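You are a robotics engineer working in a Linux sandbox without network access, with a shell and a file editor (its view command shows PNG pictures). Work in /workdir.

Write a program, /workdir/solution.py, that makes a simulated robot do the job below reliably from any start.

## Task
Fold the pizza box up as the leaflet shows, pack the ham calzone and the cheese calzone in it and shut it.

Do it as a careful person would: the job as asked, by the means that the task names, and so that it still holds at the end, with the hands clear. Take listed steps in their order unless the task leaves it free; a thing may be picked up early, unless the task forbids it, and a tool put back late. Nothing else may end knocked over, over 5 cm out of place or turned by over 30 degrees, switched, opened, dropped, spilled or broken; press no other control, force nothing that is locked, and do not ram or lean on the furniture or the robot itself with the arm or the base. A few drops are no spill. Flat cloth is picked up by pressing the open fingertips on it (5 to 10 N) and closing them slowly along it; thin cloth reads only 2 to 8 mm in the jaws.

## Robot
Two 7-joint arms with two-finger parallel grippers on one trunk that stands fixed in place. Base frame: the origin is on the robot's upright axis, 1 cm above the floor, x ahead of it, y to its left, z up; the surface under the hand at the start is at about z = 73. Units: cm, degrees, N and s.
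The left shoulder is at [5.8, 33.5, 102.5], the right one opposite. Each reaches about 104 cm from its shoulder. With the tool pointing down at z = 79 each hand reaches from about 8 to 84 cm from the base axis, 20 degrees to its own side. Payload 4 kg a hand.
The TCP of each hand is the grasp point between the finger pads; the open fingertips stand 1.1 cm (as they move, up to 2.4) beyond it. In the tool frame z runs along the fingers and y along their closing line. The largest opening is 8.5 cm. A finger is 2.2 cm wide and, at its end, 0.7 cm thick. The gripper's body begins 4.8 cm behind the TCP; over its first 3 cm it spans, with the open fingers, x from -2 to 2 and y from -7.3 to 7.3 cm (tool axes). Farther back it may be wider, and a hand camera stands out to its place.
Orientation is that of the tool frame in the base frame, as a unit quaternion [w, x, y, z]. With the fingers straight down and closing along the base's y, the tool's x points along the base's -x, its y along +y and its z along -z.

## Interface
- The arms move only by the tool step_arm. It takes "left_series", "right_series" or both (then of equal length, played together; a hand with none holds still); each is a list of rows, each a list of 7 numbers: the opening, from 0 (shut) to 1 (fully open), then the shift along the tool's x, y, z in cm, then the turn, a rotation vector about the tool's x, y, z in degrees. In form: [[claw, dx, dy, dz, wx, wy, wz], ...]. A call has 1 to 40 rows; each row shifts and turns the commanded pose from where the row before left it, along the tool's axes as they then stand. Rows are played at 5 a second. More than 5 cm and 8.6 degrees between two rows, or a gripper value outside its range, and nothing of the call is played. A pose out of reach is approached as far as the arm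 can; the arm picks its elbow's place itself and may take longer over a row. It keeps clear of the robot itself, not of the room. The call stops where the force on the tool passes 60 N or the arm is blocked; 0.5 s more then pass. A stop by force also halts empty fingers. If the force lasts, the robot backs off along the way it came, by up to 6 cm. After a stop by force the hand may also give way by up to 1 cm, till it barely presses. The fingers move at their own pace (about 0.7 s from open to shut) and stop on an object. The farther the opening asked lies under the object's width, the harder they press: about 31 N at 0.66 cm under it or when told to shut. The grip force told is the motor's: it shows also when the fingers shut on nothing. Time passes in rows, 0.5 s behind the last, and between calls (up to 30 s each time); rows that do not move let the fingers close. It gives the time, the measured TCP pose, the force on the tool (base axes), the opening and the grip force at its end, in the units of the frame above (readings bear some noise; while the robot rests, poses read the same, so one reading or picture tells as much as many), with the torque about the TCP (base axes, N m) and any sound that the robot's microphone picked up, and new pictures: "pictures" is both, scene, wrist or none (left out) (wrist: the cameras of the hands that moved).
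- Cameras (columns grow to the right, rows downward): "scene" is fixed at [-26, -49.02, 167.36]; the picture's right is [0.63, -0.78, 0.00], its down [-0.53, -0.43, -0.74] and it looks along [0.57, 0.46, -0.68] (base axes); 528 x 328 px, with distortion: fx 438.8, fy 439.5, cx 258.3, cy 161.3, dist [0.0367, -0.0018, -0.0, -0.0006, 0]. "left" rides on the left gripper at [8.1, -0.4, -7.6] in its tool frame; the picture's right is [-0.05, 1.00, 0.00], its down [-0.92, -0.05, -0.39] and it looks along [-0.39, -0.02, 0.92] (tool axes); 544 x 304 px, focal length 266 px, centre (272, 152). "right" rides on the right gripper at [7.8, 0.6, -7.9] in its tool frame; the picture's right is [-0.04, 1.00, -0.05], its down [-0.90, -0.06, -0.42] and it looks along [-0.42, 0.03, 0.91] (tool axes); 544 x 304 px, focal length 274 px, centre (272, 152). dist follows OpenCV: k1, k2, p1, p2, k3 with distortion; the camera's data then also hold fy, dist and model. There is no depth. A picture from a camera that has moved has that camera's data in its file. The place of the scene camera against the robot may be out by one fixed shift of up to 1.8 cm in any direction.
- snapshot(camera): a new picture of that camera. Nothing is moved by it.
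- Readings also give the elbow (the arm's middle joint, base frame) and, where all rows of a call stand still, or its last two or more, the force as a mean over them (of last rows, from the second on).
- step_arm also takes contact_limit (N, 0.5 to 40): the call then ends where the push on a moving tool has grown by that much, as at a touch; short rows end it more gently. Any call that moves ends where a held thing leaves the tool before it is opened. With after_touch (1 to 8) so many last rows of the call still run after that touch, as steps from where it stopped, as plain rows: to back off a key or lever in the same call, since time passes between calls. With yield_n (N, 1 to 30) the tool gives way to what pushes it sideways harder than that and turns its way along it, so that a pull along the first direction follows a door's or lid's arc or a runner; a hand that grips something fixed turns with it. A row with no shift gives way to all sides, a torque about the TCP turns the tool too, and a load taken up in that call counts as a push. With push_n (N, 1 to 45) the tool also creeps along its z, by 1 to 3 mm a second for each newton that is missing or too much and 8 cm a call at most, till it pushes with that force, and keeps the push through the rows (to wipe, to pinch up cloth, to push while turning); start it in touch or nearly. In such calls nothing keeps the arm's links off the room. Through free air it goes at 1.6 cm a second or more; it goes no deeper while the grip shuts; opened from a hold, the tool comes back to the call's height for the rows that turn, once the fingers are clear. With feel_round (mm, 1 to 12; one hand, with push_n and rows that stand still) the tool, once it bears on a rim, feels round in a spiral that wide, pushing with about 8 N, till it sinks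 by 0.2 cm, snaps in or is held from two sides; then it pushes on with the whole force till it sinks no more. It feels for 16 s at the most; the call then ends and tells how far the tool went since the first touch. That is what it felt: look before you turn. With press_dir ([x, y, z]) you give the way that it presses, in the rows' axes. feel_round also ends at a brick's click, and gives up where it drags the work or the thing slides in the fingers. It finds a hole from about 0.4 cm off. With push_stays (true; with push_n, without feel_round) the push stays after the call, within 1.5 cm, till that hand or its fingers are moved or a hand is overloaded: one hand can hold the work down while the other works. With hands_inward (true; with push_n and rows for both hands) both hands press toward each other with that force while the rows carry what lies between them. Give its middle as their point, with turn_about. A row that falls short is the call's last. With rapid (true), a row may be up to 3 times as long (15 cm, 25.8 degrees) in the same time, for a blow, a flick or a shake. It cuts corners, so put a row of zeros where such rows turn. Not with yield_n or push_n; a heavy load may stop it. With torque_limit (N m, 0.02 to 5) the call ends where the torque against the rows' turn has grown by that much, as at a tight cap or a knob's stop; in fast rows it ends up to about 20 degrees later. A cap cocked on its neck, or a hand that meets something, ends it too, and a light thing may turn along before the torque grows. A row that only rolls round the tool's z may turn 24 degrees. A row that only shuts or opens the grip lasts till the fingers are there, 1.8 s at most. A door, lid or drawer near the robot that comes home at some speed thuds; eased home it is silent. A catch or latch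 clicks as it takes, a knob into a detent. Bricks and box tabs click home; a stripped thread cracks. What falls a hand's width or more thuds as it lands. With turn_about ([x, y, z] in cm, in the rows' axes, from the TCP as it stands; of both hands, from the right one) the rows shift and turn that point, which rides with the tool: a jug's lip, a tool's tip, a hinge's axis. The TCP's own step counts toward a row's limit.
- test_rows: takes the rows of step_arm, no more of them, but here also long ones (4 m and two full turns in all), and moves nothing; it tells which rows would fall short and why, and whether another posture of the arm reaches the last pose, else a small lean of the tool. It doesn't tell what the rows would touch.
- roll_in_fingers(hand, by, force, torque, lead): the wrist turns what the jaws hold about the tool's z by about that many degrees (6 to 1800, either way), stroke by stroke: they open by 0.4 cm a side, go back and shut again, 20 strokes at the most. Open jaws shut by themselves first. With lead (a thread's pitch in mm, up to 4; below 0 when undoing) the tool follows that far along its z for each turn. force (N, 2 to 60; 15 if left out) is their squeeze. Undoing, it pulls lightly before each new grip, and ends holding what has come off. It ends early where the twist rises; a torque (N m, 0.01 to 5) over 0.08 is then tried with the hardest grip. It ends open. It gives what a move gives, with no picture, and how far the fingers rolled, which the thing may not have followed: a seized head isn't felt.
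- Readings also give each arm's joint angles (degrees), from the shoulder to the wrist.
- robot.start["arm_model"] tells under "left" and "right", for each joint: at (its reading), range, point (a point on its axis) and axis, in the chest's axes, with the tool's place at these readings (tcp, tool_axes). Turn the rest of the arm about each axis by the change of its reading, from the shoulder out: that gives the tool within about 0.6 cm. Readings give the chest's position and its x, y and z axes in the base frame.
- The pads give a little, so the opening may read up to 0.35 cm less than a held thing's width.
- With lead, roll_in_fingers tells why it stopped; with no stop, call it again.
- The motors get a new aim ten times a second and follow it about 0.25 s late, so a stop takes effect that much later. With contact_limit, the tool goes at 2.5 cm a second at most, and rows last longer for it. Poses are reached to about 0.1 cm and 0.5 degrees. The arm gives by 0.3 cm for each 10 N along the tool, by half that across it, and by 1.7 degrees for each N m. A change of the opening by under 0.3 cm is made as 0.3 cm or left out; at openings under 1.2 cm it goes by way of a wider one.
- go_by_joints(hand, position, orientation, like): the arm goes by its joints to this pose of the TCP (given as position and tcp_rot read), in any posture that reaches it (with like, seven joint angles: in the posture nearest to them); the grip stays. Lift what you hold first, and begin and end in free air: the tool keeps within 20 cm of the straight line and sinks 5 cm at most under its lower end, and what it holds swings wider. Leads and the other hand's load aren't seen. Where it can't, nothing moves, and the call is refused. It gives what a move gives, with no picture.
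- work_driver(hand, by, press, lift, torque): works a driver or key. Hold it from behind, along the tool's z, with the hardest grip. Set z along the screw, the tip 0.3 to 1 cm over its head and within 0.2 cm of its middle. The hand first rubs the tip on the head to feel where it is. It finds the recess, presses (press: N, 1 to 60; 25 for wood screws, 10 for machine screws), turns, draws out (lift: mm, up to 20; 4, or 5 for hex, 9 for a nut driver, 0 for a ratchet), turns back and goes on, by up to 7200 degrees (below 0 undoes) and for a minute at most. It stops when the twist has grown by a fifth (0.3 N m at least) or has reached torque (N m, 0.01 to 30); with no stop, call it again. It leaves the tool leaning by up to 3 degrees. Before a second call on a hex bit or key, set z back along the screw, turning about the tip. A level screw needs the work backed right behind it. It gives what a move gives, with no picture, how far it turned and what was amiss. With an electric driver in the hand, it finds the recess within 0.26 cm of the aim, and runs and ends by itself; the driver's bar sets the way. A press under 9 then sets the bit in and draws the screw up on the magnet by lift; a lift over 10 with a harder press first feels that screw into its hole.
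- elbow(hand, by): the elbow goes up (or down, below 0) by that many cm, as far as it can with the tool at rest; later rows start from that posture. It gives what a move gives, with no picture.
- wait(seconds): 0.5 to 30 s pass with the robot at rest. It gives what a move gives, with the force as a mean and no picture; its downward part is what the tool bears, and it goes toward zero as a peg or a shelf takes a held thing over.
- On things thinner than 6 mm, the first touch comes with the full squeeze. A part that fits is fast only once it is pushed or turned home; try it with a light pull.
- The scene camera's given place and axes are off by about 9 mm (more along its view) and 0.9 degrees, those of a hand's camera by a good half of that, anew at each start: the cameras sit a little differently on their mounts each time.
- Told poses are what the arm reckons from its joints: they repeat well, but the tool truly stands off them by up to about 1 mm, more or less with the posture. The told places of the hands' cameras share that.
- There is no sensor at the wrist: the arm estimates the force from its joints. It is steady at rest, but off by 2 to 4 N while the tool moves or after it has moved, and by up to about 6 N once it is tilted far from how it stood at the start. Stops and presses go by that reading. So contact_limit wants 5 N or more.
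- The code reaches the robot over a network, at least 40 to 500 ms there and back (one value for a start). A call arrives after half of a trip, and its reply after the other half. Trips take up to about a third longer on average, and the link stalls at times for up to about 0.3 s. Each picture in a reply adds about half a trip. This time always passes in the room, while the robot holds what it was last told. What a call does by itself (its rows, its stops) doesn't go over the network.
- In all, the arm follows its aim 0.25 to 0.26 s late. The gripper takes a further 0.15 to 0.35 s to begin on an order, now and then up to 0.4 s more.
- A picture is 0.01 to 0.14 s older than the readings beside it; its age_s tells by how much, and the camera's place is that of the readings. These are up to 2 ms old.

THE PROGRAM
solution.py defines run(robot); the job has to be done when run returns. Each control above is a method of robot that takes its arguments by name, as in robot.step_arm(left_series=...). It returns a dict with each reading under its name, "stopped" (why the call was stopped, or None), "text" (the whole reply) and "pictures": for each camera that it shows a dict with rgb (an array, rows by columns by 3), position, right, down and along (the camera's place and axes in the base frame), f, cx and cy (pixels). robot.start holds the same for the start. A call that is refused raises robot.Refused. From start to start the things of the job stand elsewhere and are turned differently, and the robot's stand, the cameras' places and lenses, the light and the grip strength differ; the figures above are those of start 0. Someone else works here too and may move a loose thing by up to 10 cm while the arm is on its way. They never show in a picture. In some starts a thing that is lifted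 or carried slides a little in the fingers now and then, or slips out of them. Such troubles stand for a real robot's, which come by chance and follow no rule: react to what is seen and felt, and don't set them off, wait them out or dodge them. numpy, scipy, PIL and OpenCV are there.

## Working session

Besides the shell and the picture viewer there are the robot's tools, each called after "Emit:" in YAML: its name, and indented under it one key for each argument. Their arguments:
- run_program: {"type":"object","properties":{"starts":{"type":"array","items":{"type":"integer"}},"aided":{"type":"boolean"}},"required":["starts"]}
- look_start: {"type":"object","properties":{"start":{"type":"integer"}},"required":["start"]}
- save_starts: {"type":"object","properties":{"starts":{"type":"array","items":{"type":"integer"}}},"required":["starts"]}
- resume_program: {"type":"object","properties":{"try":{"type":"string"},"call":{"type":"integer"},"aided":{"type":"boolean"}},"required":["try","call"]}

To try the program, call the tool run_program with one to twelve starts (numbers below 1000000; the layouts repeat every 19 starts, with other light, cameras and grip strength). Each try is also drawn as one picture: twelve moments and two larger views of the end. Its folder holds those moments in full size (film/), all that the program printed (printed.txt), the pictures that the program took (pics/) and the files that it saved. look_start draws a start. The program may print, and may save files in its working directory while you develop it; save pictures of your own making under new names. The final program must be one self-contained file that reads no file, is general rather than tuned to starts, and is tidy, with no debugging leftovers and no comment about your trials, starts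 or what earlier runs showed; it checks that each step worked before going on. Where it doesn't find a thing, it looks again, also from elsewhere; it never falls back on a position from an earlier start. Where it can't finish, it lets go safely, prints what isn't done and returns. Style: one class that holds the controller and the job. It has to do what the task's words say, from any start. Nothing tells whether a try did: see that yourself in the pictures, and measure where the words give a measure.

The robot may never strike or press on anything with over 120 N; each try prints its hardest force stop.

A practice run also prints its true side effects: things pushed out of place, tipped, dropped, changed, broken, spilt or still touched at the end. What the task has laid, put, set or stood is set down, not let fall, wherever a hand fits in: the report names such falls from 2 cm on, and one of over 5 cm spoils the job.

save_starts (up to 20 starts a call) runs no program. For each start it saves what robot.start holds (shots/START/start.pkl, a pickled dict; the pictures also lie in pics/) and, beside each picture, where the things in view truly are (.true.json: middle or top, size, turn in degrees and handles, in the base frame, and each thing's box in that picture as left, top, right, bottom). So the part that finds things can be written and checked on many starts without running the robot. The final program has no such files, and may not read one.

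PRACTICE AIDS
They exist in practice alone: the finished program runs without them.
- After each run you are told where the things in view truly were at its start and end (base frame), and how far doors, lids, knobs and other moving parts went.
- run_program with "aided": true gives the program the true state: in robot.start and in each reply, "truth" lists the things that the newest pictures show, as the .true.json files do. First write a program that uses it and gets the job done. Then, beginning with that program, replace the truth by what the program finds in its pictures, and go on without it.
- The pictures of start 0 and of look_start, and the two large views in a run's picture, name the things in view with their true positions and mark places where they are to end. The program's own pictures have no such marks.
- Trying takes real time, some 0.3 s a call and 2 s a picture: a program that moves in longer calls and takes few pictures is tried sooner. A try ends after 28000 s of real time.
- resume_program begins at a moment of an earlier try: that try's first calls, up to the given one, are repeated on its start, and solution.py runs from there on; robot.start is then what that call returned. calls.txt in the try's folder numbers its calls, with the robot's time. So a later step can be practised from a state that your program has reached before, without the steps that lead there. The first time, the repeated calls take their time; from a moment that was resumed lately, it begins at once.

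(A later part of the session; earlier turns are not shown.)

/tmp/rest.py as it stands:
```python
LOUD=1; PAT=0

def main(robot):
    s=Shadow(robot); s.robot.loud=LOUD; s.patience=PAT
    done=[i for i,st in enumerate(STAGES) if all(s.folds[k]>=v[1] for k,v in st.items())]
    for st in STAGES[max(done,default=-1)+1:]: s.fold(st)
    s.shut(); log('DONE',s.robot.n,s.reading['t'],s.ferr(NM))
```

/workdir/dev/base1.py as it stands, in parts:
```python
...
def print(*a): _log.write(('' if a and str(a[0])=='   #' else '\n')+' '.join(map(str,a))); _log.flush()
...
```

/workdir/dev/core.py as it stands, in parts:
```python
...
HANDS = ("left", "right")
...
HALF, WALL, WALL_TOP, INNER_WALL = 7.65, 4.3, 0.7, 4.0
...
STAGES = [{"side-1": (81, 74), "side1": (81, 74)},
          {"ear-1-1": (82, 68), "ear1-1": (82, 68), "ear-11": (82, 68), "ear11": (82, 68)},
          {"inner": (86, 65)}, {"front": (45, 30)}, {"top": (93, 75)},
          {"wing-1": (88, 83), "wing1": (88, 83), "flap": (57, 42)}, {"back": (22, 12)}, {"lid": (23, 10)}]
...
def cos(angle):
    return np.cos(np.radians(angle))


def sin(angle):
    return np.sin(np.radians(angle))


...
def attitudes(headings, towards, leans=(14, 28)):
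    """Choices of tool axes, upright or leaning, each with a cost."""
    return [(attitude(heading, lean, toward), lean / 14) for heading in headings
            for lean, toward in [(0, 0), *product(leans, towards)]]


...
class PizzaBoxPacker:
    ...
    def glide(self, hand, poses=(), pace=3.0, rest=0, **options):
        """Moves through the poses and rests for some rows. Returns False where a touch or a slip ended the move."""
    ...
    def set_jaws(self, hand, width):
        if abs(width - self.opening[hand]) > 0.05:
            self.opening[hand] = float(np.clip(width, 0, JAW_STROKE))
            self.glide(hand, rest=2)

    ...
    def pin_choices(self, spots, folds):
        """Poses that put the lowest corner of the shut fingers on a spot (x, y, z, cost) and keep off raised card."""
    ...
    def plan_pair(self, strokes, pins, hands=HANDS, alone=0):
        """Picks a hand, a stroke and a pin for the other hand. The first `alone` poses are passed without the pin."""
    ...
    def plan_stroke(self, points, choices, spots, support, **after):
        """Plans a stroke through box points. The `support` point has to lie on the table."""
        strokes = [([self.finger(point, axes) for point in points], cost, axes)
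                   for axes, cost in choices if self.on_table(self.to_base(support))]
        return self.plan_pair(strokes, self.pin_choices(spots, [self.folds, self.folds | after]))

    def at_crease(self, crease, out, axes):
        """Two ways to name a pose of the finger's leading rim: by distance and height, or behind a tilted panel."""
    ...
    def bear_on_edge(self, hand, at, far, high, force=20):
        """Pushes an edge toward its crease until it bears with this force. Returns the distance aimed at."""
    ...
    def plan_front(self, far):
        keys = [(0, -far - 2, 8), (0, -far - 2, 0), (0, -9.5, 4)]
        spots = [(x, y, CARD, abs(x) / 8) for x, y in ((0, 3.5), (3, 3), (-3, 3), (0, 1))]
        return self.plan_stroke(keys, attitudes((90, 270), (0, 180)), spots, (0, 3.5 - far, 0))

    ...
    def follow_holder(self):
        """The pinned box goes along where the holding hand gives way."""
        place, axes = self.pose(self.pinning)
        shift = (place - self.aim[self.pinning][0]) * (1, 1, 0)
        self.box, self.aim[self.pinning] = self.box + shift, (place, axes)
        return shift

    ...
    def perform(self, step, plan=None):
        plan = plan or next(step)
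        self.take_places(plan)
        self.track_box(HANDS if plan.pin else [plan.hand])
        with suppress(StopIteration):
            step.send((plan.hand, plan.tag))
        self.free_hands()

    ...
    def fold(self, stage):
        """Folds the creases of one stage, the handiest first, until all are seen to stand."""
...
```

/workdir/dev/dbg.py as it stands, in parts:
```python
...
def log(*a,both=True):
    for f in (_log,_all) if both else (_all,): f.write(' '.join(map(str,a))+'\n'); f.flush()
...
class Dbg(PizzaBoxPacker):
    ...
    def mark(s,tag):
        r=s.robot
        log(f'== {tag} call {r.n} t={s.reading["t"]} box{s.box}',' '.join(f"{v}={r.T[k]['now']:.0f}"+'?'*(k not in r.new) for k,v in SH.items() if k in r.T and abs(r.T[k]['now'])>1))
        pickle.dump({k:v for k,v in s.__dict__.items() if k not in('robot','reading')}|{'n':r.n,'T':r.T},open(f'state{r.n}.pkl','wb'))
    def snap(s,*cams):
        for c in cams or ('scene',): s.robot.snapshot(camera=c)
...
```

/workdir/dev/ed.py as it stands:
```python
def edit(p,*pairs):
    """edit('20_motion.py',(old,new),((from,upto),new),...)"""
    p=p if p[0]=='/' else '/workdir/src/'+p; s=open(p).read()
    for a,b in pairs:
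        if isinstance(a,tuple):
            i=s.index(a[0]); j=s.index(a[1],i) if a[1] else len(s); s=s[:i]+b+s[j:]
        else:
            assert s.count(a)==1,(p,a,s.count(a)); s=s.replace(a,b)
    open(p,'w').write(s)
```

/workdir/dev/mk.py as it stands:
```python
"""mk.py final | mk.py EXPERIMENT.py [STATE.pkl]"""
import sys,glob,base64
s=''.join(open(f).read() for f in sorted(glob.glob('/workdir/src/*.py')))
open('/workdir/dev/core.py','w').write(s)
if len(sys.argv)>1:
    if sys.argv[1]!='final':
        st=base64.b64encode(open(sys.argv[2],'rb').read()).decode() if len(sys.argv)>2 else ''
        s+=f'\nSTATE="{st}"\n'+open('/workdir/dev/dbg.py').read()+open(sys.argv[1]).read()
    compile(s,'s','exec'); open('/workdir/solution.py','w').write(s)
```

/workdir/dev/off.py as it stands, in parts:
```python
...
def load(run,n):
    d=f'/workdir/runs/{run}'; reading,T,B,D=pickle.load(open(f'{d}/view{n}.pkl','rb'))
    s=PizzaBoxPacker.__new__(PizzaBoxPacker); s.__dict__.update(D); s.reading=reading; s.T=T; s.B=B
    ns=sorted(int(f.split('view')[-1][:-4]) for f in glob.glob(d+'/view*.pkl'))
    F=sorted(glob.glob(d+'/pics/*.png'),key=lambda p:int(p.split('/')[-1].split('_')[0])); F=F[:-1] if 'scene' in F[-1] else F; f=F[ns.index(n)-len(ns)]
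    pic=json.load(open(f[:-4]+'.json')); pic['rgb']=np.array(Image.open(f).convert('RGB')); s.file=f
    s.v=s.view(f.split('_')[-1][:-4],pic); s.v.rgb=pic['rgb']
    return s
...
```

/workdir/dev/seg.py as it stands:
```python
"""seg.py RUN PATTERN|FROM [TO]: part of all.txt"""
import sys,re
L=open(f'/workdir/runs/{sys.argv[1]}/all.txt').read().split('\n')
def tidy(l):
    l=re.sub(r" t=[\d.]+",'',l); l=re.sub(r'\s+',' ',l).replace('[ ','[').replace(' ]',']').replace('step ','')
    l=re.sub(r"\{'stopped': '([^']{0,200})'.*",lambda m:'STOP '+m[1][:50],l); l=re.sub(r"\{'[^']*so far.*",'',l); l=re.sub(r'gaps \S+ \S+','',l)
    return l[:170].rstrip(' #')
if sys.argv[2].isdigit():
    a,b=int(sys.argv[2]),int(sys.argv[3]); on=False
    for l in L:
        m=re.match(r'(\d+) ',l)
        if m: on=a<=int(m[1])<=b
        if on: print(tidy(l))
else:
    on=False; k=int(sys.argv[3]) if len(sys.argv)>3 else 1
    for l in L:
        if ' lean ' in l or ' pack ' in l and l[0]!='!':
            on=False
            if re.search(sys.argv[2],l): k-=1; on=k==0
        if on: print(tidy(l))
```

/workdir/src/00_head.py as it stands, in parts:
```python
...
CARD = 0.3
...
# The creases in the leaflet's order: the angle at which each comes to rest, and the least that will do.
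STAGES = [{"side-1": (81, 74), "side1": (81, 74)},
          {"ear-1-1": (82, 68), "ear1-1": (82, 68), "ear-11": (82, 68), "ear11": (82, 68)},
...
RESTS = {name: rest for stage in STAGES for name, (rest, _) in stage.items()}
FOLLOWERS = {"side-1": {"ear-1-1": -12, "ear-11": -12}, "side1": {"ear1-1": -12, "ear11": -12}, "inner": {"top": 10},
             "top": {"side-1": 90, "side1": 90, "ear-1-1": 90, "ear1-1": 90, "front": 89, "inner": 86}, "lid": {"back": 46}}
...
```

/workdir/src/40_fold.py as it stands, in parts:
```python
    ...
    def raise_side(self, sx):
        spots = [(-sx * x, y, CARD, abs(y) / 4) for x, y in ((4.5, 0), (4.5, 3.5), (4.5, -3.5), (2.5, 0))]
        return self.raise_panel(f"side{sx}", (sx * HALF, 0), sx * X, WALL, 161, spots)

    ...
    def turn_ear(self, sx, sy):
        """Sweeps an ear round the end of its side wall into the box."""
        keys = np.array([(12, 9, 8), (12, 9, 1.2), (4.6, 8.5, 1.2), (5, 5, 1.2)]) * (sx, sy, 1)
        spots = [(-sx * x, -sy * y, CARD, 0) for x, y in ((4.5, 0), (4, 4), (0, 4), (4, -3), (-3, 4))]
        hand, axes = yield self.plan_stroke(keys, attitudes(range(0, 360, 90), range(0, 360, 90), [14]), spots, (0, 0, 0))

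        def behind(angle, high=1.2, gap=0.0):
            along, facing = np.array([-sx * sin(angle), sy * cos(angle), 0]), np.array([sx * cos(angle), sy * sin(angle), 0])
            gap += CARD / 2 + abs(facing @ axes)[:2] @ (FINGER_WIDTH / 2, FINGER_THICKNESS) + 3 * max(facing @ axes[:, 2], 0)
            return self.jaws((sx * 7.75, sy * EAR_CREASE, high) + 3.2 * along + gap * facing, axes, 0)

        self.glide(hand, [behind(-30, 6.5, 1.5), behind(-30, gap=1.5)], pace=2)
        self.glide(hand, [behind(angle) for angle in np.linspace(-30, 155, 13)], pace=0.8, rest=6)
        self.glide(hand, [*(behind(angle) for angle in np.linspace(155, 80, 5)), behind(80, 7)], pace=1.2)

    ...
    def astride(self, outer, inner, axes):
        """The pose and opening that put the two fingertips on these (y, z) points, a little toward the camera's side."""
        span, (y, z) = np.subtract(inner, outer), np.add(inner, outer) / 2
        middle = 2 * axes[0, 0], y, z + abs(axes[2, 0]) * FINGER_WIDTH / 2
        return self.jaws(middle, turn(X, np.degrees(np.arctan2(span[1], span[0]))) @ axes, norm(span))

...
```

```bash
cd /workdir && ls runs | tr '\n' ' ' | cut -c1-1500; echo; for r in runs/028* runs/029*; do echo == $r; cut -c1-150 $r/log.txt | tail -32; done; ls runs/058_start29/state* runs/058_start28/state*
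```

```text
002_start7 004_start13 005_start8 006_start8 007_start8 008_start8 009_start8 010_start8 011_start8 012_start8 013_start8 014_start8 015_start8 016_start8 017_start8 018_start8 019_start8 020_start8 021_start8 022_start8 023_start8 024_start8 025_start8 026_start8 027_start8 028_start8 029_start8 030_start8 031_start8 032_start8 033_start8 034_start8 035_start8 036_start8 037_start8 038_start8 039_start8 040_start8 041_start8 042_start8 043_start8 044_start8 045_start8 046_start8 047_start8 048_start8 049_start14 049_start3 050_start0 050_start1 050_start10 050_start11 050_start12 050_start13 050_start15 050_start2 050_start4 050_start5 050_start7 050_start9 051_start0 051_start10 051_start12 051_start8 052_start10 053_start10 054_start0 054_start10 054_start12 054_start8 055_start8 056_start12 057_start8 058_start20 058_start21 058_start22 058_start23 058_start24 058_start25 058_start26 058_start28 058_start29 058_start30 058_start32 058_start33 

== runs/028_start8
66 step t=166.7 l[1.  3.6 1.2] F[ 0  0 -1] #  
67 step t=167.9 l[1.1 3.6 8.8] F[ 0  0 -1] #  
68 go_b t=169.7 r[13.5 -3.5 11.6] F[ 0  1 -1] #  
69 go_b t=171.9 l[0.4 2.9 8.8] F[1 0 0] #  
70 step t=173.1 l[0.3 2.8 1.6] F[0 1 3] #  
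71 step t=175.3 l[0.3 2.9 0.6] F[-4 -6 42] #  
72 go_b t=181.9 r[  0.  -18.7   8. ] F[-2  2 -1] #  
73 step t=183.1 r[  0.  -18.4   0.4] F[-1  0 -1] #  
74 step t=184.9 r[ -0.  -18.3  -0.6] F[-1  1  0] #  
75 step t=189.7 r[ -0.  -14.6   5.9] F[ 0 -4  2] # FW=33 WT=15 IW=13 piz[ 41.4  12.6  74.8 -88.    0. ] 
76 step t=192.6 r[ -0.  -18.1   2.6] F[-1  2  0] # FW=10 WT=-1 IW=-0 
77 step t=198.6 r[  0.  -14.4   5.8] F[ 1 -1  0] # FW=44 WT=8 IW=7 
78 step t=202.0 r[-0.  -8.6  7.9] F[-1 -2 -1] # LFE=87 RFE=87 FW=84 
79 snap t=None #  
== front call 79 t=202.0 box[ 41.1  12.6 -87.9] LS=69 RS=67 LFE=87 RFE=87 LBE=81 RBE=86 FW=84 WT=8 IW=7
80 step t=203.6 r[-0.  -6.9  7.6] F[ 0 -1 -1] # LFE=103 RFE=102 FW=95 
81 step t=204.8 r[-0.  -5.9  7.2] F[-1 -1  2] # LFE=115 RFE=112 FW=98 WT=14 IW=11 
82 step t=206.0 r[-0.1 -5.1  6.4] F[-2  0  4] # LS=67 LFE=124 RFE=121 FW=100 WT=25 IW=13 
83 step t=209.8 r[-0.1 -7.6  5.6] F[-2  1  5] w6.52 g1 # LS=63 RS=63 LFE=140 RFE=139 FW=106 WT=29 IW=9 
84 step t=211.4 r[-0.2 -7.3  4.8] F[-2  1  5] w7.28 g2 # LFE=143 RFE=142 WT=36 
85 step t=212.9 r[-0.2 -7.3  3.7] F[-2  1  6] w7.24 g2 # LFE=136 RFE=136 WT=42 
86 step t=215.3 r[-0.1 -5.9  3.2] F[-1  1  7] w3.96 g1 # LFE=131 RFE=131 FW=103 
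87 step t=216.3 r[-0.2 -6.2  3. ] F[ 1  0 16] w3.44 g11 # LS=65 RS=65 LFE=123 RFE=123 FW=93 WT=55 IW=12 
88 step t=217.5 r[-0.2 -6.5  2.8] F[ 2  2 20] w3.48 g12 # LS=67 RS=67 LFE=121 RFE=121 FW=88 WT=62 
89 step t=218.5 r[-0.2 -6.7  2.7] F[ 2  3 20] w3.52 g13 # FW=85 WT=67 
90 step t=224.3 r[-0.2 -6.8  2.6] F[ 2  3 19] w3.52 g13 # LS=69 RS=68 WT=69 
91 snap t=None #  
92 step t=231.0 r[-0.2 -6.6  3. ] F[-1 -2  4] w4.52 g0 # LS=70 RS=71 LFE=129 RFE=129 FW=100 WT=55 IW=4 
93 step t=232.2 r[-0.  -7.4  7.9] F[ 0  0 -1] w4.16 g0 # LFE=89 RFE=89 FW=81 WT=44 
== roll call 93 t=232.2 box[ 41.1  12.6 -87.9] LS=70 RS=70 LFE=89 RFE=89 LBE=81 RBE=86 FW=81 WT=44 IW=2
== runs/029_start8
== front call 76 t=193.0 box[ 41.1  12.7 -87.8] LS=69 RS=67 LFE=84 RFE=82 LBE=81 RBE=86 FW=9 WT=4
77 step t=197.5 r[ -0.  -14.8   5.3] F[0 0 0] # FW=36 WT=15 IW=9 
78 step t=199.3 r[  0.  -12.3   6.3] F[ 0 -1  0] # FW=55 
79 step t=201.3 r[ 0.  -9.2  6.1] F[-1 -2  0] # LFE=86 RFE=86 FW=81 WT=12 IW=6 
80 step t=202.9 r[-0.  -7.2  6. ] F[-1 -3  0] # LFE=113 RFE=109 FW=98 
81 step t=204.5 r[-0.  -5.6  5.3] F[ 0 -7  3] # LS=66 RS=65 LFE=152 RFE=150 FW=108 WT=23 IW=9 
== flat call 81 t=204.5 box[ 41.1  12.7 -87.8] LS=66 RS=65 LFE=152 RFE=150 LBE=81 RBE=86 FW=108 WT=23 IW=9
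82 step t=205.7 r[-0.  -4.9  4.5] F[ 1 -2  9] # LS=62 RS=62 RFE=152 FW=111 WT=58 IW=7 
83 step t=206.9 r[-0.  -4.6  3.9] F[ 3  3 16] # LS=57 RS=57 LFE=160 RFE=160 FW=115 WT=77 IW=1 
84 step t=208.1 r[-0.  -4.7  3.5] F[ 4 11 23] # LS=54 RS=54 LFE=171 RFE=171 FW=116 WT=111 IW=-2 
85 step t=209.1 r[-0.  -4.9  3.6] F[ 4 16 30] # FW=113 WT=117 
86 step t=210.1 r[-0.  -6.2  3.9] F[ 9  7 40] # LS=56 RS=56 LFE=166 RFE=166 FW=96 WT=139 
87 step t=211.1 r[ 0.  -8.   1.5] F[1 0 3] # LS=59 RS=58 LFE=121 RFE=121 FW=22 WT=157 IW=12 
88 step t=213.8 r[ 0.  -8.1  1.4] F[0 2 1] # LFE=117 RFE=117 FW=18 IW=9 
== in call 88 t=213.8 box[ 41.1  12.7 -87.8] LS=59 RS=58 LFE=117 RFE=117 LBE=81 RBE=86 FW=18 WT=157 IW=9
89 step t=218.5 r[-0.  -4.7  8.5] F[ 0  2 -1] # LFE=97 RFE=97 FW=43 WT=90 IW=1 {'right hand out of reach, approached as far as the arm can': 'row 21 (
== roll call 89 t=218.5 box[ 41.1  12.7 -87.8] LS=60 RS=60 LFE=97 RFE=97 LBE=81 RBE=86 FW=43 WT=90 IW=1
runs/058_start28/state127.pkl
runs/058_start28/state150.pkl
runs/058_start28/state170.pkl
runs/058_start28/state18.pkl
runs/058_start28/state206.pkl
runs/058_start28/state241.pkl
runs/058_start28/state68.pkl
runs/058_start29/state125.pkl
runs/058_start29/state146.pkl
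runs/058_start29/state16.pkl
runs/058_start29/state165.pkl
runs/058_start29/state202.pkl
runs/058_start29/state282.pkl
runs/058_start29/state301.pkl
runs/058_start29/state322.pkl
runs/058_start29/state339.pkl
runs/058_start29/state355.pkl
runs/058_start29/state357.pkl
runs/058_start29/state379.pkl
runs/058_start29/state405.pkl
runs/058_start29/state424.pkl
runs/058_start29/state67.pkl
```

```bash
cd /workdir && python3 dev/seg.py 058_start29 28 42; echo ...; python3 dev/seg.py 058_start29 67 165 | grep -E "LS=|RS=|inspect|lean"; cat dev/rest.py; python3 - <<'E'
import pickle
d=pickle.load(open('/workdir/runs/058_start29/state125.pkl','rb'))
for k in ('left side','left front ear','front wall','wall top','inner wall','lid flap','left lid wing','lid'): print(k,{a:b for a,b in d['T'][k].items() if a not in('pivot','axis','box','name','centre','size','handles')})
E
```

```text
28 l[-12.9 -0.1 0.1] F[-19 -2 6]
29 l[-12.3 -0.1 2.3] F[-19 0 4] # LS=31
30 l[-13.6 -0. 1.6] F[1 0 0] # LS=10
31 l[-13.7 -0.1 0.] F[2 -1 0]
32 l[-12.8 -0.1 0.1] F[-14 -1 4]
33 l[-12.9 -0.1 0.1] F[-21 -1 7]
34 l[-10.5 0. 3.] F[-5 -2 3] # LS=66
35 l[-13.6 0. 2.4] F[2 1 -2] # LS=30
36 l[-5.7 0.1 2.] F[-4 -2 11] # LS=150 LFE=-41 LBE=-40 piz[50.3 11.2 73.7 -59. 0.]
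37 l[-11. 0. 7.] F[2 -1 -4] # LS=82 LFE=-19 LBE=-19
38 r[3.3 -0.2 1.4] F[0 0 0]
39 r[3.4 -0.1 8.] F[0 0 -1]
39 raise_panel side1 r c4.2 lean 0 26
40 go_b l[-3.6 -0.6 8.9] F[2 -2 -2]
41 snap t=None
 track 41 0.90 moved[0.4 -0.1 0.] err[0.1 0.2 -0.4]
42 l[-3.8 -0.9 1.7] F[3 -2 -3]
...
 inspect 67 0.94 err[0. -0. -0.5] LS=82/82 RS=79/79
67 turn_ear 1 -1 r c1.5 lean 0 14
78 r[5. -5.1 1.2] F[-2 -1 -1] # RS=76 RFE=153
81 turn_ear -1 1 l c0.6 lean 0 14
91 l[-5.3 4.9 1.3] F[3 -1 -2] # LS=76 LBE=153
94 turn_ear -1 -1 l c1.2 lean 0 14
108 turn_ear 1 1 l c1.8 lean 0 26
119 l[5.3 4.9 1.2] F[0 -1 0] # RS=73 RBE=156
 inspect 125 0.90 err[0.1 0. -0.3] LFE=84/83 RFE=82/83 LBE=84/83 RBE=86/85
125 crease_inner_wall r c1.6 lean 0 26
 inspect 146 0.89 err[0.1 0.1 -0.4] IW=85/86
146 raise_front r c1.2 lean 0 26
 inspect 165 0.94 err[0. 0.2 -0.5] FW=45/44
165 roll_inner_wall l c1.9 lean 12 14

def main(robot):
    s=Shadow(robot); s.robot.loud=LOUD; s.patience=PAT
    done=[i for i,st in enumerate(STAGES) if all(s.folds[k]>=v[1] for k,v in st.items())]
    for st in STAGES[max(done,default=-1)+1:]: s.fold(st)
    s.shut(); log('DONE',s.robot.n,s.reading['t'],s.ferr(NM))
left side {'moves': 'turns', 'now': 76.0, 'shut_open': [90.0, 0.0]}
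left front ear {'moves': 'turns', 'now': 83.4, 'shut_open': [90.0, 0.0]}
front wall {'moves': 'turns', 'now': 0.0, 'shut_open': [90.0, 0.0]}
wall top {'moves': 'turns', 'now': -0.0, 'shut_open': [90.0, 0.0]}
inner wall {'moves': 'turns', 'now': -0.0, 'shut_open': [90.0, 0.0]}
lid flap {'moves': 'turns', 'now': -0.0, 'shut_open': [90.0, 0.0]}
left lid wing {'moves': 'turns', 'now': 0.0, 'shut_open': [90.0, 0.0]}
lid {'moves': 'turns', 'now': -0.0, 'shut_open': [90.0, 0.0]}
```

```bash
cd /workdir
cat > dev/x1.py <<'E'

class Exp(Shadow):
    def crease_top(self):
        hand, axes = yield self.plan_front(HALF + WALL + WALL_TOP + INNER_WALL)
        at, _ = self.at_crease((0, -HALF), -Y, axes)
        self.glide(hand, [at(10, 6), at(10, 0.8)])
        self.glide(hand, [at(9.6, -0.1)], pace=0.4)
        radius = self.bear_on_edge(hand, at, 7.9, -0.1, force=18)
        for a in (10, 20, 27, 33):
            self.glide(hand, [at(radius * cos(a), radius * sin(a))], pace=0.4)
        at, behind = self.at_crease((0, -HALF - WALL), -Y, axes)
        self.glide(hand, [at(4, 3.6), at(5.2, 2.2), at(5.2, 0.6)], pace=0.6)
        self.follow_holder()
        self.glide(hand, [at(4, 0.6), *(behind(a, 3.7) for a in np.linspace(45, 90, 4))], pace=0.6)
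        self.glide(hand, [*(behind(a, 3.7) for a in np.linspace(90, 170, 7))], pace=0.6, rest=10)
        self.glide(hand, [*(behind(a, 4) for a in (150, 120, 90, 70)), at(2.5, 7)], pace=0.8)

    def raise_front(self):
        hand, axes = yield self.plan_front(HALF + WALL)
        at, behind = self.at_crease((0, -HALF), -Y, axes)
        self.glide(hand, [at(6.1, 6), at(5.7, 0.8)], pace=1.5)
        self.glide(hand, [at(5.05, -0.05)], pace=0.4)
        radius = self.bear_on_edge(hand, at, 3.3, -0.05, force=18)
        self.glide(hand, [behind(a, radius) for a in range(10, 31, 10)], pace=0.35)
        self.glide(hand, [behind(a, radius) for a in range(40, 51, 10)], pace=0.35)
        self.glide(hand, [behind(a, 3.4) for a in (60, 70)], pace=0.4)
        for a in (80, 85, 90, 95):
            self.glide(hand, [behind(a, 3.4)], pace=0.3, rest=1)
        self.snap('scene', *HANDS)
        self.glide(hand, [behind(70, 3.6), behind(50, 3.6), at(4.9, 3), at(4.9, 9)], pace=0.9)

def main(robot):
    s=Exp(robot); s.robot.loud=True
    s.perform(s.crease_top()); s.folds['top']=70; s.mark('top')
    s.perform(s.raise_front()); s.folds['front']=45; s.mark('front')
E
python3 dev/mk.py dev/x1.py runs/058_start29/state125.pkl
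```

```text
(no output)
```

Emit:
resume_program:
  try: "058_start29"
  call: 125
  aided: true

```text
start 29: the program ran to its end; ended at 362 s after 46 calls; force stops 0; side effects: none; picture: runs/059_start29/film.png
truly, at the start (base frame, cm): pizza box middle [50.1, 11.2, 73.7], turned -59.0 degrees; ham calzone middle [65.9, -8.0, 75.9], turned -34.0 degrees; pizza box inside top [50.3, 11.3, 73.8], turned -59.0 degrees; cheese calzone middle [74.9, -9.8, 75.9], turned 115.0 degrees; pizza box right front ear middle [46.6, -2.4, 73.7], turned to -0.0 degrees (shut 90.0, open 0.0); pizza box left back ear middle [53.4, 24.7, 73.7], turned to 0.0 degrees (shut 90.0, open 0.0); pizza box left side middle [45.0, 19.6, 73.7], turned to 0.0 degrees (shut 90.0, open 0.0); baking board middle [70.3, -9.8, 74.1], turned -98.0 degrees; pizza box right side middle [55.2, 2.8, 73.7], turned to 0.0 degrees (shut 90.0, open 0.0); pizza box left lid wing middle [62.2, 28.8, 73.7], turned to 0.0 degrees (shut 90.0, open 0.0); pizza box back wall middle [58.5, 16.3, 73.7], turned to -0.0 degrees (shut 90.0, open 0.0); pizza box left front ear middle [36.5, 14.4, 73.7], turned to -0.0 degrees (shut 90.0, open 0.0); pizza box inner wall middle [37.5, 3.6, 73.7], turned to -0.0 degrees (shut 90.0, open 0.0); pizza box wall top middle [39.6, 4.8, 73.7], turned to -0.0 degrees (shut 90.0, open 0.0); pizza box front wall middle [41.7, 6.1, 73.7], turned to -0.0 degrees (shut 90.0, open 0.0); pizza box lid middle [66.5, 21.1, 73.7], turned to 0.0 degrees (shut 90.0, open 0.0)
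truly, at the end (base frame, cm): pizza box middle [50.5, 11.4, 73.7], turned -59.0 degrees; ham calzone middle [65.9, -8.0, 75.9], turned -34.0 degrees; pizza box inside top [50.6, 11.5, 73.8], turned -59.0 degrees; cheese calzone middle [74.9, -9.8, 75.9], turned 115.0 degrees; pizza box inner wall middle [42.6, 6.6, 79.4], turned to 0.2 degrees (shut 90.0, open 0.0); pizza box wall top middle [41.6, 6.0, 77.2], turned to 70.1 degrees (shut 90.0, open 0.0); pizza box right back ear middle [60.0, 10.3, 76.3], turned to 84.7 degrees (shut 90.0, open 0.0); pizza box front wall middle [42.7, 6.7, 75.3], turned to 48.1 degrees (shut 90.0, open 0.0); pizza box left back ear middle [54.1, 20.2, 76.3], turned to 82.7 degrees (shut 90.0, open 0.0); pizza box right side middle [54.7, 4.4, 75.8], turned to 75.8 degrees (shut 90.0, open 0.0); pizza box left front ear middle [41.1, 12.1, 76.3], turned to 83.4 degrees (shut 90.0, open 0.0); pizza box right front ear middle [46.8, 2.7, 76.4], turned to 82.7 degrees (shut 90.0, open 0.0); pizza box back wall middle [58.9, 16.5, 73.7], turned to 0.0 degrees (shut 90.0, open 0.0); pizza box left side middle [46.3, 18.3, 75.8], turned to 78.2 degrees (shut 90.0, open 0.0); pizza box lid middle [66.8, 21.3, 73.7], turned to -0.0 degrees (shut 90.0, open 0.0); pizza box right lid wing middle [71.7, 13.9, 73.7], turned to 0.0 degrees (shut 90.0, open 0.0)
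truly, parts that move: pizza box right front ear turns from 90 (shut) to 0 (open) degrees: -0 at the start, -23.9 to 152.7 on the way, 82.7 at the end; pizza box left back ear turns from 90 (shut) to 0 (open) degrees: 0 at the start, -40.5 to 152.6 on the way, 82.7 at the end; pizza box left side turns from 90 (shut) to 0 (open) degrees: 0 at the start, 0 to 149.9 on the way, 78.2 at the end; pizza box right side turns from 90 (shut) to 0 (open) degrees: 0 at the start, 0 to 144.9 on the way, 75.8 at the end; pizza box left lid wing turns from 90 (shut) to 0 (open) degrees: 0 at the start, 0 to 0 on the way, 0 at the end; pizza box back wall turns from 90 (shut) to 0 (open) degrees: -0 at the start, -0 to -0 on the way, 0 at the end; pizza box left front ear turns from 90 (shut) to 0 (open) degrees: -0 at the start, -40.6 to 154 on the way, 83.4 at the end; pizza box inner wall turns from 90 (shut) to 0 (open) degrees: -0 at the start, -1.4 to 15 on the way, 0.2 at the end
```

```bash
cd /workdir && python3 dev/seg.py 059_start29 133 175 | grep -vE "snap|track|go_b"; ls runs/059_start29/pics | tail -4; cat dev/mont.py
```

```text
135 r[0. -18.8 0.9] F[0 0 0]
136 r[0.1 -18.4 0.] F[0 0 1]
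137 r[-0. -17.8 0.1] F[1 -18 8]
138 r[-0. -17.7 1.1] F[0 -15 0] # FW=2 WT=5 IW=4
139 r[-0.1 -17.1 2.6] F[0 -12 2] # FW=0 WT=19 IW=15
140 r[-0.1 -16.3 3.6] F[0 -8 2] # WT=34
141 r[-0.1 -15.4 4.3] F[1 0 -1] # WT=12 IW=-1
142 r[-0. -18.3 0.7] F[-1 0 -1]
143 r[-0. -13.3 4.] F[0 -2 0] # FW=7 WT=70 IW=13
144 r[0. -9.6 1.2] F[0 -4 5] # LFE=103 RFE=103 FW=-0 WT=157
145 r[-0. -15.6 7.] F[0 0 -1] # LFE=83 RFE=83 WT=87 IW=2
146 l[0.4 2.4 1.8] F[0 -2 -3]
147 l[0.4 2.4 8.] F[1 -3 -2]
== top call 147 box[50.4 11.3 -58.9] LS=76 RS=73 LFE=83 RFE=83 LBE=83 RBE=85 WT=87 IW=2
147 raise_front r c0.9 lean 0 26
150 l[0.4 2.4 1.6] F[2 -2 -2]
151 l[0.4 2.4 0.6] F[-8 -9 38]
152 l[0.4 2.4 0.6] F[-1 -3 37]
156 r[0. -14.5 0.9] F[0 -1 0]
157 r[0. -13.8 0.1] F[1 0 2]
158 r[-0.1 -13.3 0.1] F[1 -21 12] # WT=99
159 r[-0.1 -13. 1.3] F[1 -19 0] # FW=16 WT=106 piz[50.5 11.4 73.7 -59. 0.]
160 r[-0.1 -12.2 2.8] F[2 -22 12] # FW=38 WT=99
161 r[-0.1 -10.3 4.2] F[2 -10 17] # LFE=90 RFE=93 FW=70 WT=79
162 r[-0.1 -9.3 4.4] F[1 -6 16] # LFE=104 RFE=108 FW=84 WT=71
163 r[0.1 -9.3 3.3] F[1 -3 -1] # WT=68
164 r[0.1 -9.1 3.3] F[1 -2 -2] # RS=75 LFE=107 RFE=110 FW=88
165 r[0.1 -8.8 3.3] F[1 -4 -2] # LS=78 LFE=112 RFE=115 FW=92 WT=65
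169 r[-0. -13.7 9.] F[1 1 -2] # LFE=83 RFE=83 FW=48 WT=70
170 l[0.4 2.1 1.8] F[2 -3 -3]
171 l[0.4 2.2 8.1] F[2 -3 -4]
== front call 171 box[50.5 11.5 -59.] LS=78 RS=76 LFE=83 RFE=83 LBE=83 RBE=85 FW=48 WT=70

199_left.json
199_left.png
200_right.json
200_right.png
import sys
from PIL import Image, ImageDraw
out=sys.argv[1]; cols=int(sys.argv[2]); sc=float(sys.argv[3]); fs=sys.argv[4:]
ims=[Image.open(f).convert('RGB') for f in fs]
ims=[im.resize((int(im.width*sc),int(im.height*sc)),Image.LANCZOS) for im in ims]
w=max(i.width for i in ims);h=max(i.height for i in ims)
W=Image.new('RGB',(w*cols,h*((len(ims)+cols-1)//cols)))
for j,im in enumerate(ims):
    ImageDraw.Draw(im).text((3,3),'/'.join(fs[j].split('/')[-3:]),fill=(255,0,0))
    W.paste(im,((j%cols)*w,(j//cols)*h))
W.save(out)
```

```bash
cd /workdir && cat > dev/x2.py <<'E'

class Exp(Shadow):
    def raise_panel(self, name, crease, out, length, peak, spots):
        keys = [np.r_[crease, high] + out * far for far, high in ((length + 2, 8), (length + 2, 0), (-2, 1.5))]
        heading = np.degrees(np.arctan2(out[1], out[0]))
        choices = attitudes((heading, heading + 180), (heading - 90, heading + 90))
        hand, axes = yield self.plan_stroke(keys, choices, spots, np.r_[crease, 0] + out, **{name: 80})
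        at, behind = self.at_crease(crease, out, axes)
        self.glide(hand, [at(length + 1, 6.5), at(length + 1, 0.8)])
        angle = max(self.folds[name], 0)
        high = max(length * sin(angle) - 0.7, -0.05)
        for top in (40, 60):
            if angle < top - 25:
                self.glide(hand, [at(length + 0.6, 0.8), at(length + 0.6, high)], pace=0.6)
                radius = np.hypot(self.bear_on_edge(hand, at, length * cos(angle) - 1.1, high), high)
                self.glide(hand, [at(radius * cos(a), radius * sin(a) + min(a, 20) / 50)
                                  for a in np.linspace(angle + 10, top, top // 10)], pace=0.5)
                self.glide(hand, [at(length * cos(top - 15), length * top / 66), at(length + 0.5, length * top / 110)], pace=0.6)
        self.robot.loud=True
        self.glide(hand, [at(length + 0.4, 0.6), at(length * 0.85, 0.6),
                          *(behind(a, length - 0.9) for a in np.linspace(45, 150, 9))], pace=0.6)
        for a in (160,170,180,190)+((200,210) if name=='side1' else ()):
            self.glide(hand, [behind(a, length - 0.6)], pace=0.3)
        self.glide(hand,rest=10); self.snap(hand)
        self.glide(hand, [*(behind(a, length - 0.6) for a in np.linspace(180, 70, 6)), at(length * 0.5, 7)], pace=0.9)
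        self.robot.loud=False

def main(robot):
    s=Exp(robot)
    s.fold(STAGES[0])
E
python3 dev/mk.py dev/x2.py runs/058_start29/state16.pkl
```

```text
(no output)
```

Emit:
resume_program:
  try: "058_start29"
  call: 16
  aided: true

```text
start 29: the program ran to its end; ended at 179 s after 66 calls; force stops 0; side effects: none; picture: runs/060_start29/film.png
truly, at the start (base frame, cm): pizza box middle [50.1, 11.2, 73.7], turned -59.0 degrees; ham calzone middle [65.9, -8.0, 75.9], turned -34.0 degrees; pizza box inside top [50.3, 11.3, 73.8], turned -59.0 degrees; cheese calzone middle [74.9, -9.8, 75.9], turned 115.0 degrees; pizza box right front ear middle [46.6, -2.4, 73.7], turned to -0.0 degrees (shut 90.0, open 0.0); pizza box left back ear middle [53.4, 24.7, 73.7], turned to 0.0 degrees (shut 90.0, open 0.0); pizza box left side middle [45.0, 19.6, 73.7], turned to 0.0 degrees (shut 90.0, open 0.0); baking board middle [70.3, -9.8, 74.1], turned -98.0 degrees; pizza box right side middle [55.2, 2.8, 73.7], turned to 0.0 degrees (shut 90.0, open 0.0); pizza box left lid wing middle [62.2, 28.8, 73.7], turned to 0.0 degrees (shut 90.0, open 0.0); pizza box back wall middle [58.5, 16.3, 73.7], turned to -0.0 degrees (shut 90.0, open 0.0); pizza box left front ear middle [36.5, 14.4, 73.7], turned to -0.0 degrees (shut 90.0, open 0.0); pizza box inner wall middle [37.5, 3.6, 73.7], turned to -0.0 degrees (shut 90.0, open 0.0); pizza box wall top middle [39.6, 4.8, 73.7], turned to -0.0 degrees (shut 90.0, open 0.0); pizza box front wall middle [41.7, 6.1, 73.7], turned to -0.0 degrees (shut 90.0, open 0.0); pizza box lid middle [66.5, 21.1, 73.7], turned to 0.0 degrees (shut 90.0, open 0.0)
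truly, at the end (base frame, cm): pizza box middle [50.2, 11.3, 73.7], turned -58.0 degrees; ham calzone middle [65.9, -8.0, 75.9], turned -34.0 degrees; pizza box inside top [50.4, 11.4, 73.8], turned -58.0 degrees; cheese calzone middle [74.9, -9.8, 75.9], turned 115.0 degrees; pizza box left side middle [46.3, 17.7, 75.8], turned to 94.2 degrees (shut 90.0, open 0.0); pizza box left front ear middle [37.4, 14.4, 76.0], turned to -43.3 degrees (shut 90.0, open 0.0); pizza box left back ear middle [53.2, 23.8, 75.9], turned to -43.3 degrees (shut 90.0, open 0.0); pizza box right side middle [54.1, 4.9, 75.8], turned to 95.5 degrees (shut 90.0, open 0.0); pizza box front wall middle [41.8, 6.1, 73.7], turned to 0.0 degrees (shut 90.0, open 0.0); pizza box back wall middle [58.6, 16.4, 73.7], turned to 0.0 degrees (shut 90.0, open 0.0); pizza box wall top middle [39.7, 4.8, 73.7], turned to -0.0 degrees (shut 90.0, open 0.0); pizza box right front ear middle [47.2, -1.5, 76.0], turned to -44.1 degrees (shut 90.0, open 0.0); pizza box right back ear middle [62.7, 8.2, 76.0], turned to -44.2 degrees (shut 90.0, open 0.0); pizza box inner wall middle [37.6, 3.5, 73.7], turned to -0.0 degrees (shut 90.0, open 0.0); pizza box lid middle [66.5, 21.3, 73.7], turned to -0.0 degrees (shut 90.0, open 0.0); pizza box left lid wing middle [62.1, 29.0, 73.7], turned to 0.0 degrees (shut 90.0, open 0.0)
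truly, parts that move: pizza box right front ear turns from 90 (shut) to 0 (open) degrees: -0 at the start, -78.9 to -0 on the way, -44.1 at the end; pizza box left back ear turns from 90 (shut) to 0 (open) degrees: 0 at the start, -78.9 to 0 on the way, -43.3 at the end; pizza box left side turns from 90 (shut) to 0 (open) degrees: 0 at the start, 0 to 161.8 on the way, 94.2 at the end; pizza box right side turns from 90 (shut) to 0 (open) degrees: 0 at the start, 0 to 161.9 on the way, 95.5 at the end; pizza box left lid wing turns from 90 (shut) to 0 (open) degrees: 0 at the start, 0 to 0 on the way, 0 at the end; pizza box back wall turns from 90 (shut) to 0 (open) degrees: -0 at the start, -0 to -0 on the way, 0 at the end; pizza box left front ear turns from 90 (shut) to 0 (open) degrees: -0 at the start, -78.9 to -0 on the way, -43.3 at the end; pizza box inner wall turns from 90 (shut) to 0 (open) degrees: -0 at the start, -0 to -0 on the way, -0 at the end
```

```bash
cd /workdir && cat > dev/lg.sh <<'E'
#!/bin/bash
d=$(ls -d /workdir/runs/* | tail -1); [ -n "$1" ] && d=/workdir/runs/$1
sed -E "s/ t=[0-9.None]+//; s/ +/ /g; s/\[ /[/g; s/ \]/]/g; s/step //; s/gaps [^ ]+ [^ ]+//; s/ # *$//; s/\{'stopped': 'stopped in row/STOP/; s/, '[^']*so far.*//" $d/log.txt | grep -vE "^[0-9]+ snap$" | cut -c1-160
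E
chmod +x dev/lg.sh; dev/lg.sh
```

```text
17 raise_panel side-1 l c2.2 lean 0 26
37 l[-6.1 -0. 2.5] F[-6 -2 9] # LS=139 LFE=-7 LBE=-7 
38 l[-5.8 -0. 2.2] F[-10 -3 12] # LS=146 LFE=-24 LBE=-24 
39 l[-5.5 -0. 1.8] F[-10 -3 13] # LS=154 LFE=-52 LBE=-52 
40 l[-5.4 -0. 1.4] F[-11 -5 22] # LS=161 LFE=-79 LBE=-79 
41 l[-5.3 -0. 1.3] F[-14 -7 32]
42 l[-5.3 0. 1.3] F[-13 -7 32] # piz[50.3 11.1 73.7 -59. 0.] 
44 l[-11. -0. 7.] F[1 0 -2] # LS=94 LFE=-43 LBE=-43 
46 raise_panel side1 r c4.2 lean 0 26
68 r[6.1 0.1 2.6] F[4 -3 6] # RS=136 RFE=-3 RBE=-3 
69 r[5.8 0.1 2.4] F[7 -3 10] # RS=142 RFE=-15 RBE=-15 
70 r[5.6 0.1 2.1] F[7 -5 14] # RS=147 RFE=-28 RBE=-28 
71 r[5.3 0.1 1.6] F[4 -6 16] # RS=158 RFE=-65 RBE=-65 
72 r[5.2 0.1 1.4] F[5 -9 24] # RS=161 RFE=-79 RBE=-79 
73 r[5.2 0.1 1.3] F[5 -12 33]
74 r[5.2 0.1 1.3] F[3 -15 40] # piz[50.2 11.3 73.7 -58. 0.] 
75 r[5.2 0.2 1.3] F[3 -15 41]
77 r[11. 0. 7.1] F[0 0 -1] # RS=96 RFE=-44 RBE=-44 
 inspect 82 0.84 err[0.1 -0.1 -0.4] LS=94/94 RS=94/96 LFE=-11/-43 RFE=-12/-44 LBE=-12/-43 RBE=-12/-44
```

```bash
cd /workdir
cd dev && python3 - <<'E'
from ed import edit
edit('00_head.py',('{"side-1": (81, 74), "side1": (81, 74)}','{"side-1": (94, 85), "side1": (94, 85)}'),
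 ('{"ear-1-1": -12, "ear-11": -12}, "side1": {"ear1-1": -12, "ear11": -12}','{"ear-1-1": -43, "ear-11": -43}, "side1": {"ear1-1": -43, "ear11": -43}'))
edit('40_fold.py',('sx * X, WALL, 161, spots','sx * X, WALL, 185, spots'),
 ('[(12, 9, 8), (12, 9, 1.2), (4.6, 8.5, 1.2), (5, 5, 1.2)]','[(12, 6.5, 8), (12, 6.5, 1.2), (8, 10.5, 1.2), (5, 5, 1.2)]'),
 ('[behind(-30, 6.5, 1.5), behind(-30, gap=1.5)]','[behind(-60, 6.5, 1.5), behind(-60, gap=1.5)]'),
 ('np.linspace(-30, 155, 13)','np.linspace(-60, 155, 15)'))
import pickle
p='/workdir/runs/060_start29/state82.pkl'; d=pickle.load(open(p,'rb'))
for k in d['folds']:
    if 'ear' in k: d['folds'][k]=-43.
pickle.dump(d,open(p,'wb'))
E
cat > x1.py <<'E'

class Exp(Shadow):
    def crease_top(self):
        hand, axes = yield self.plan_front(HALF + WALL + WALL_TOP + INNER_WALL)
        at, _ = self.at_crease((0, -HALF), -Y, axes)
        self.glide(hand, [at(10, 6), at(10, 0.8)])
        self.glide(hand, [at(9.6, -0.1)], pace=0.4)
        radius = self.bear_on_edge(hand, at, 7.9, -0.1, force=18)
        for a in (15, 20, 30):
            self.glide(hand, [at(radius * cos(a), radius * sin(a))], pace=0.4)
        at, behind = self.at_crease((0, -HALF - WALL), -Y, axes)
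        self.glide(hand, [at(4, 3.2), at(5.2, 2.2), at(5.2, 0.6)], pace=0.6)
        self.follow_holder()
        self.glide(hand, [at(4, 0.5), *(behind(a, 3.7) for a in np.linspace(45, 90, 4))], pace=0.6)
        self.glide(hand, [*(behind(a, 3.7) for a in np.linspace(90, 170, 7))], pace=0.6, rest=10)
        self.glide(hand, [*(behind(a, 4) for a in (150, 120, 90, 70)), at(2.5, 7)], pace=0.8)

    def raise_front(self):
        spots = [(x, y, CARD, abs(x) / 8) for x, y in ((0, 3.5), (3, 3), (-3, 3), (0, 1))]
        return self.raise_panel("front", (0,-HALF), -Y, WALL, 85, spots)

    def roll(self):
        keys = ((-13, 9), (-5.8, 12.4)), ((-13, 2.0), (-6, 5.4)), ((-8.0, 2.8), (-3.8, 5)), ((-8, 1.5), (-6.7, 1.5))
        pins = self.pin_choices([(x, y, CARD, abs(x) / 8) for x, y in ((0, 4.5), (3, 4), (-3, 4), (0, 2.5))], [self.folds])
        strokes = [([self.astride(*key, axes) for key in keys], cost, axes)
                   for heading in (0, 180) for axes, cost in attitudes([heading], [heading], (12, 24))]
        hand, axes = yield self.plan_pair(strokes, pins)
        self.set_jaws(hand, 8)
        self.glide(hand, [self.astride((-13,5),(-5.8,8), axes)], pace=2)
        for tips in (((-12.5,2.2),(-5.2,5.6)), ((-8.0, 2.6), (-1.5, 5.5)), keys[2], ((-8, 2.6), (-3.8, 4)), ((-8, 2.4), (-3.9, 3.2)),
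                     ((-8, 2.2), (-4.3, 2.4)), ((-8, 1.8), (-5.2, 1.8)),((-8, 1.6), (-6, 1.6)), keys[-1]):
            any(self.glide(hand, [self.astride(*tips, axes)], pace=0.4) for _ in range(3))
        self.gripping=hand
        self.set_jaws(hand,0); self.set_jaws(hand,1.6); self.snap(*HANDS); self.set_jaws(hand,2.5)

def main(robot):
    s=Exp(robot)
    s.fold(STAGES[1]); s.mark('ears'); s.robot.loud=True
    s.perform(s.crease_top()); s.folds['top']=70; s.mark('top')
    s.perform(s.raise_front()); s.folds['front']=45; s.mark('front')
    s.perform(s.roll()); s.mark('roll')
E
cd .. && python3 dev/mk.py dev/x1.py runs/060_start29/state82.pkl
```

```text
(no output)
```

Emit:
resume_program:
  try: "060_start29"
  call: 82
  aided: true

```text
start 29: the program ran to its end; ended at 507 s after 162 calls; force stops 0; side effects: none; picture: runs/061_start29/film.png
truly, at the start (base frame, cm): pizza box middle [50.1, 11.2, 73.7], turned -59.0 degrees; ham calzone middle [65.9, -8.0, 75.9], turned -34.0 degrees; pizza box inside top [50.3, 11.3, 73.8], turned -59.0 degrees; cheese calzone middle [74.9, -9.8, 75.9], turned 115.0 degrees; pizza box right front ear middle [46.6, -2.4, 73.7], turned to -0.0 degrees (shut 90.0, open 0.0); pizza box left back ear middle [53.4, 24.7, 73.7], turned to 0.0 degrees (shut 90.0, open 0.0); pizza box left side middle [45.0, 19.6, 73.7], turned to 0.0 degrees (shut 90.0, open 0.0); baking board middle [70.3, -9.8, 74.1], turned -98.0 degrees; pizza box right side middle [55.2, 2.8, 73.7], turned to 0.0 degrees (shut 90.0, open 0.0); pizza box left lid wing middle [62.2, 28.8, 73.7], turned to 0.0 degrees (shut 90.0, open 0.0); pizza box back wall middle [58.5, 16.3, 73.7], turned to -0.0 degrees (shut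 90.0, open 0.0); pizza box left front ear middle [36.5, 14.4, 73.7], turned to -0.0 degrees (shut 90.0, open 0.0); pizza box inner wall middle [37.5, 3.6, 73.7], turned to -0.0 degrees (shut 90.0, open 0.0); pizza box wall top middle [39.6, 4.8, 73.7], turned to -0.0 degrees (shut 90.0, open 0.0); pizza box front wall middle [41.7, 6.1, 73.7], turned to -0.0 degrees (shut 90.0, open 0.0); pizza box lid middle [66.5, 21.1, 73.7], turned to 0.0 degrees (shut 90.0, open 0.0)
truly, at the end (base frame, cm): pizza box middle [52.1, 12.3, 73.7], turned -60.0 degrees; ham calzone middle [65.9, -8.0, 75.9], turned -34.0 degrees; pizza box inside top [52.2, 12.4, 73.8], turned -60.0 degrees; cheese calzone middle [74.9, -9.8, 75.9], turned 115.0 degrees; pizza box inner wall middle [44.3, 7.7, 78.7], turned to 67.9 degrees (shut 90.0, open 0.0); pizza box wall top middle [42.8, 6.9, 77.1], turned to 31.0 degrees (shut 90.0, open 0.0); pizza box left front ear middle [43.3, 12.8, 75.7], turned to 88.3 degrees (shut 90.0, open 0.0); pizza box front wall middle [44.2, 7.7, 75.2], turned to 46.1 degrees (shut 90.0, open 0.0); pizza box right front ear middle [48.1, 4.3, 75.7], turned to 88.4 degrees (shut 90.0, open 0.0); pizza box left back ear middle [56.1, 20.6, 75.7], turned to 82.8 degrees (shut 90.0, open 0.0); pizza box left side middle [48.3, 18.8, 75.8], turned to 92.1 degrees (shut 90.0, open 0.0); pizza box right back ear middle [61.0, 11.5, 75.7], turned to 88.9 degrees (shut 90.0, open 0.0); pizza box right side middle [55.9, 5.7, 75.8], turned to 92.1 degrees (shut 90.0, open 0.0); pizza box back wall middle [60.6, 17.2, 73.7], turned to -0.0 degrees (shut 90.0, open 0.0); pizza box lid middle [68.6, 21.9, 73.7], turned to 0.0 degrees (shut 90.0, open 0.0); pizza box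 left lid wing middle [64.4, 29.6, 73.7], turned to 0.0 degrees (shut 90.0, open 0.0)
truly, parts that move: pizza box right front ear turns from 90 (shut) to 0 (open) degrees: -0 at the start, -78.9 to 157.4 on the way, 88.4 at the end; pizza box left back ear turns from 90 (shut) to 0 (open) degrees: 0 at the start, -78.9 to 153.1 on the way, 82.8 at the end; pizza box left side turns from 90 (shut) to 0 (open) degrees: 0 at the start, 0 to 161.8 on the way, 92.1 at the end; pizza box right side turns from 90 (shut) to 0 (open) degrees: 0 at the start, 0 to 161.9 on the way, 92.1 at the end; pizza box left lid wing turns from 90 (shut) to 0 (open) degrees: 0 at the start, 0 to 0 on the way, 0 at the end; pizza box back wall turns from 90 (shut) to 0 (open) degrees: -0 at the start, -0 to 0.5 on the way, -0 at the end; pizza box left front ear turns from 90 (shut) to 0 (open) degrees: -0 at the start, -78.9 to 154.4 on the way, 88.3 at the end; pizza box inner wall turns from 90 (shut) to 0 (open) degrees: -0 at the start, -0 to 115.2 on the way, 67.9 at the end
```

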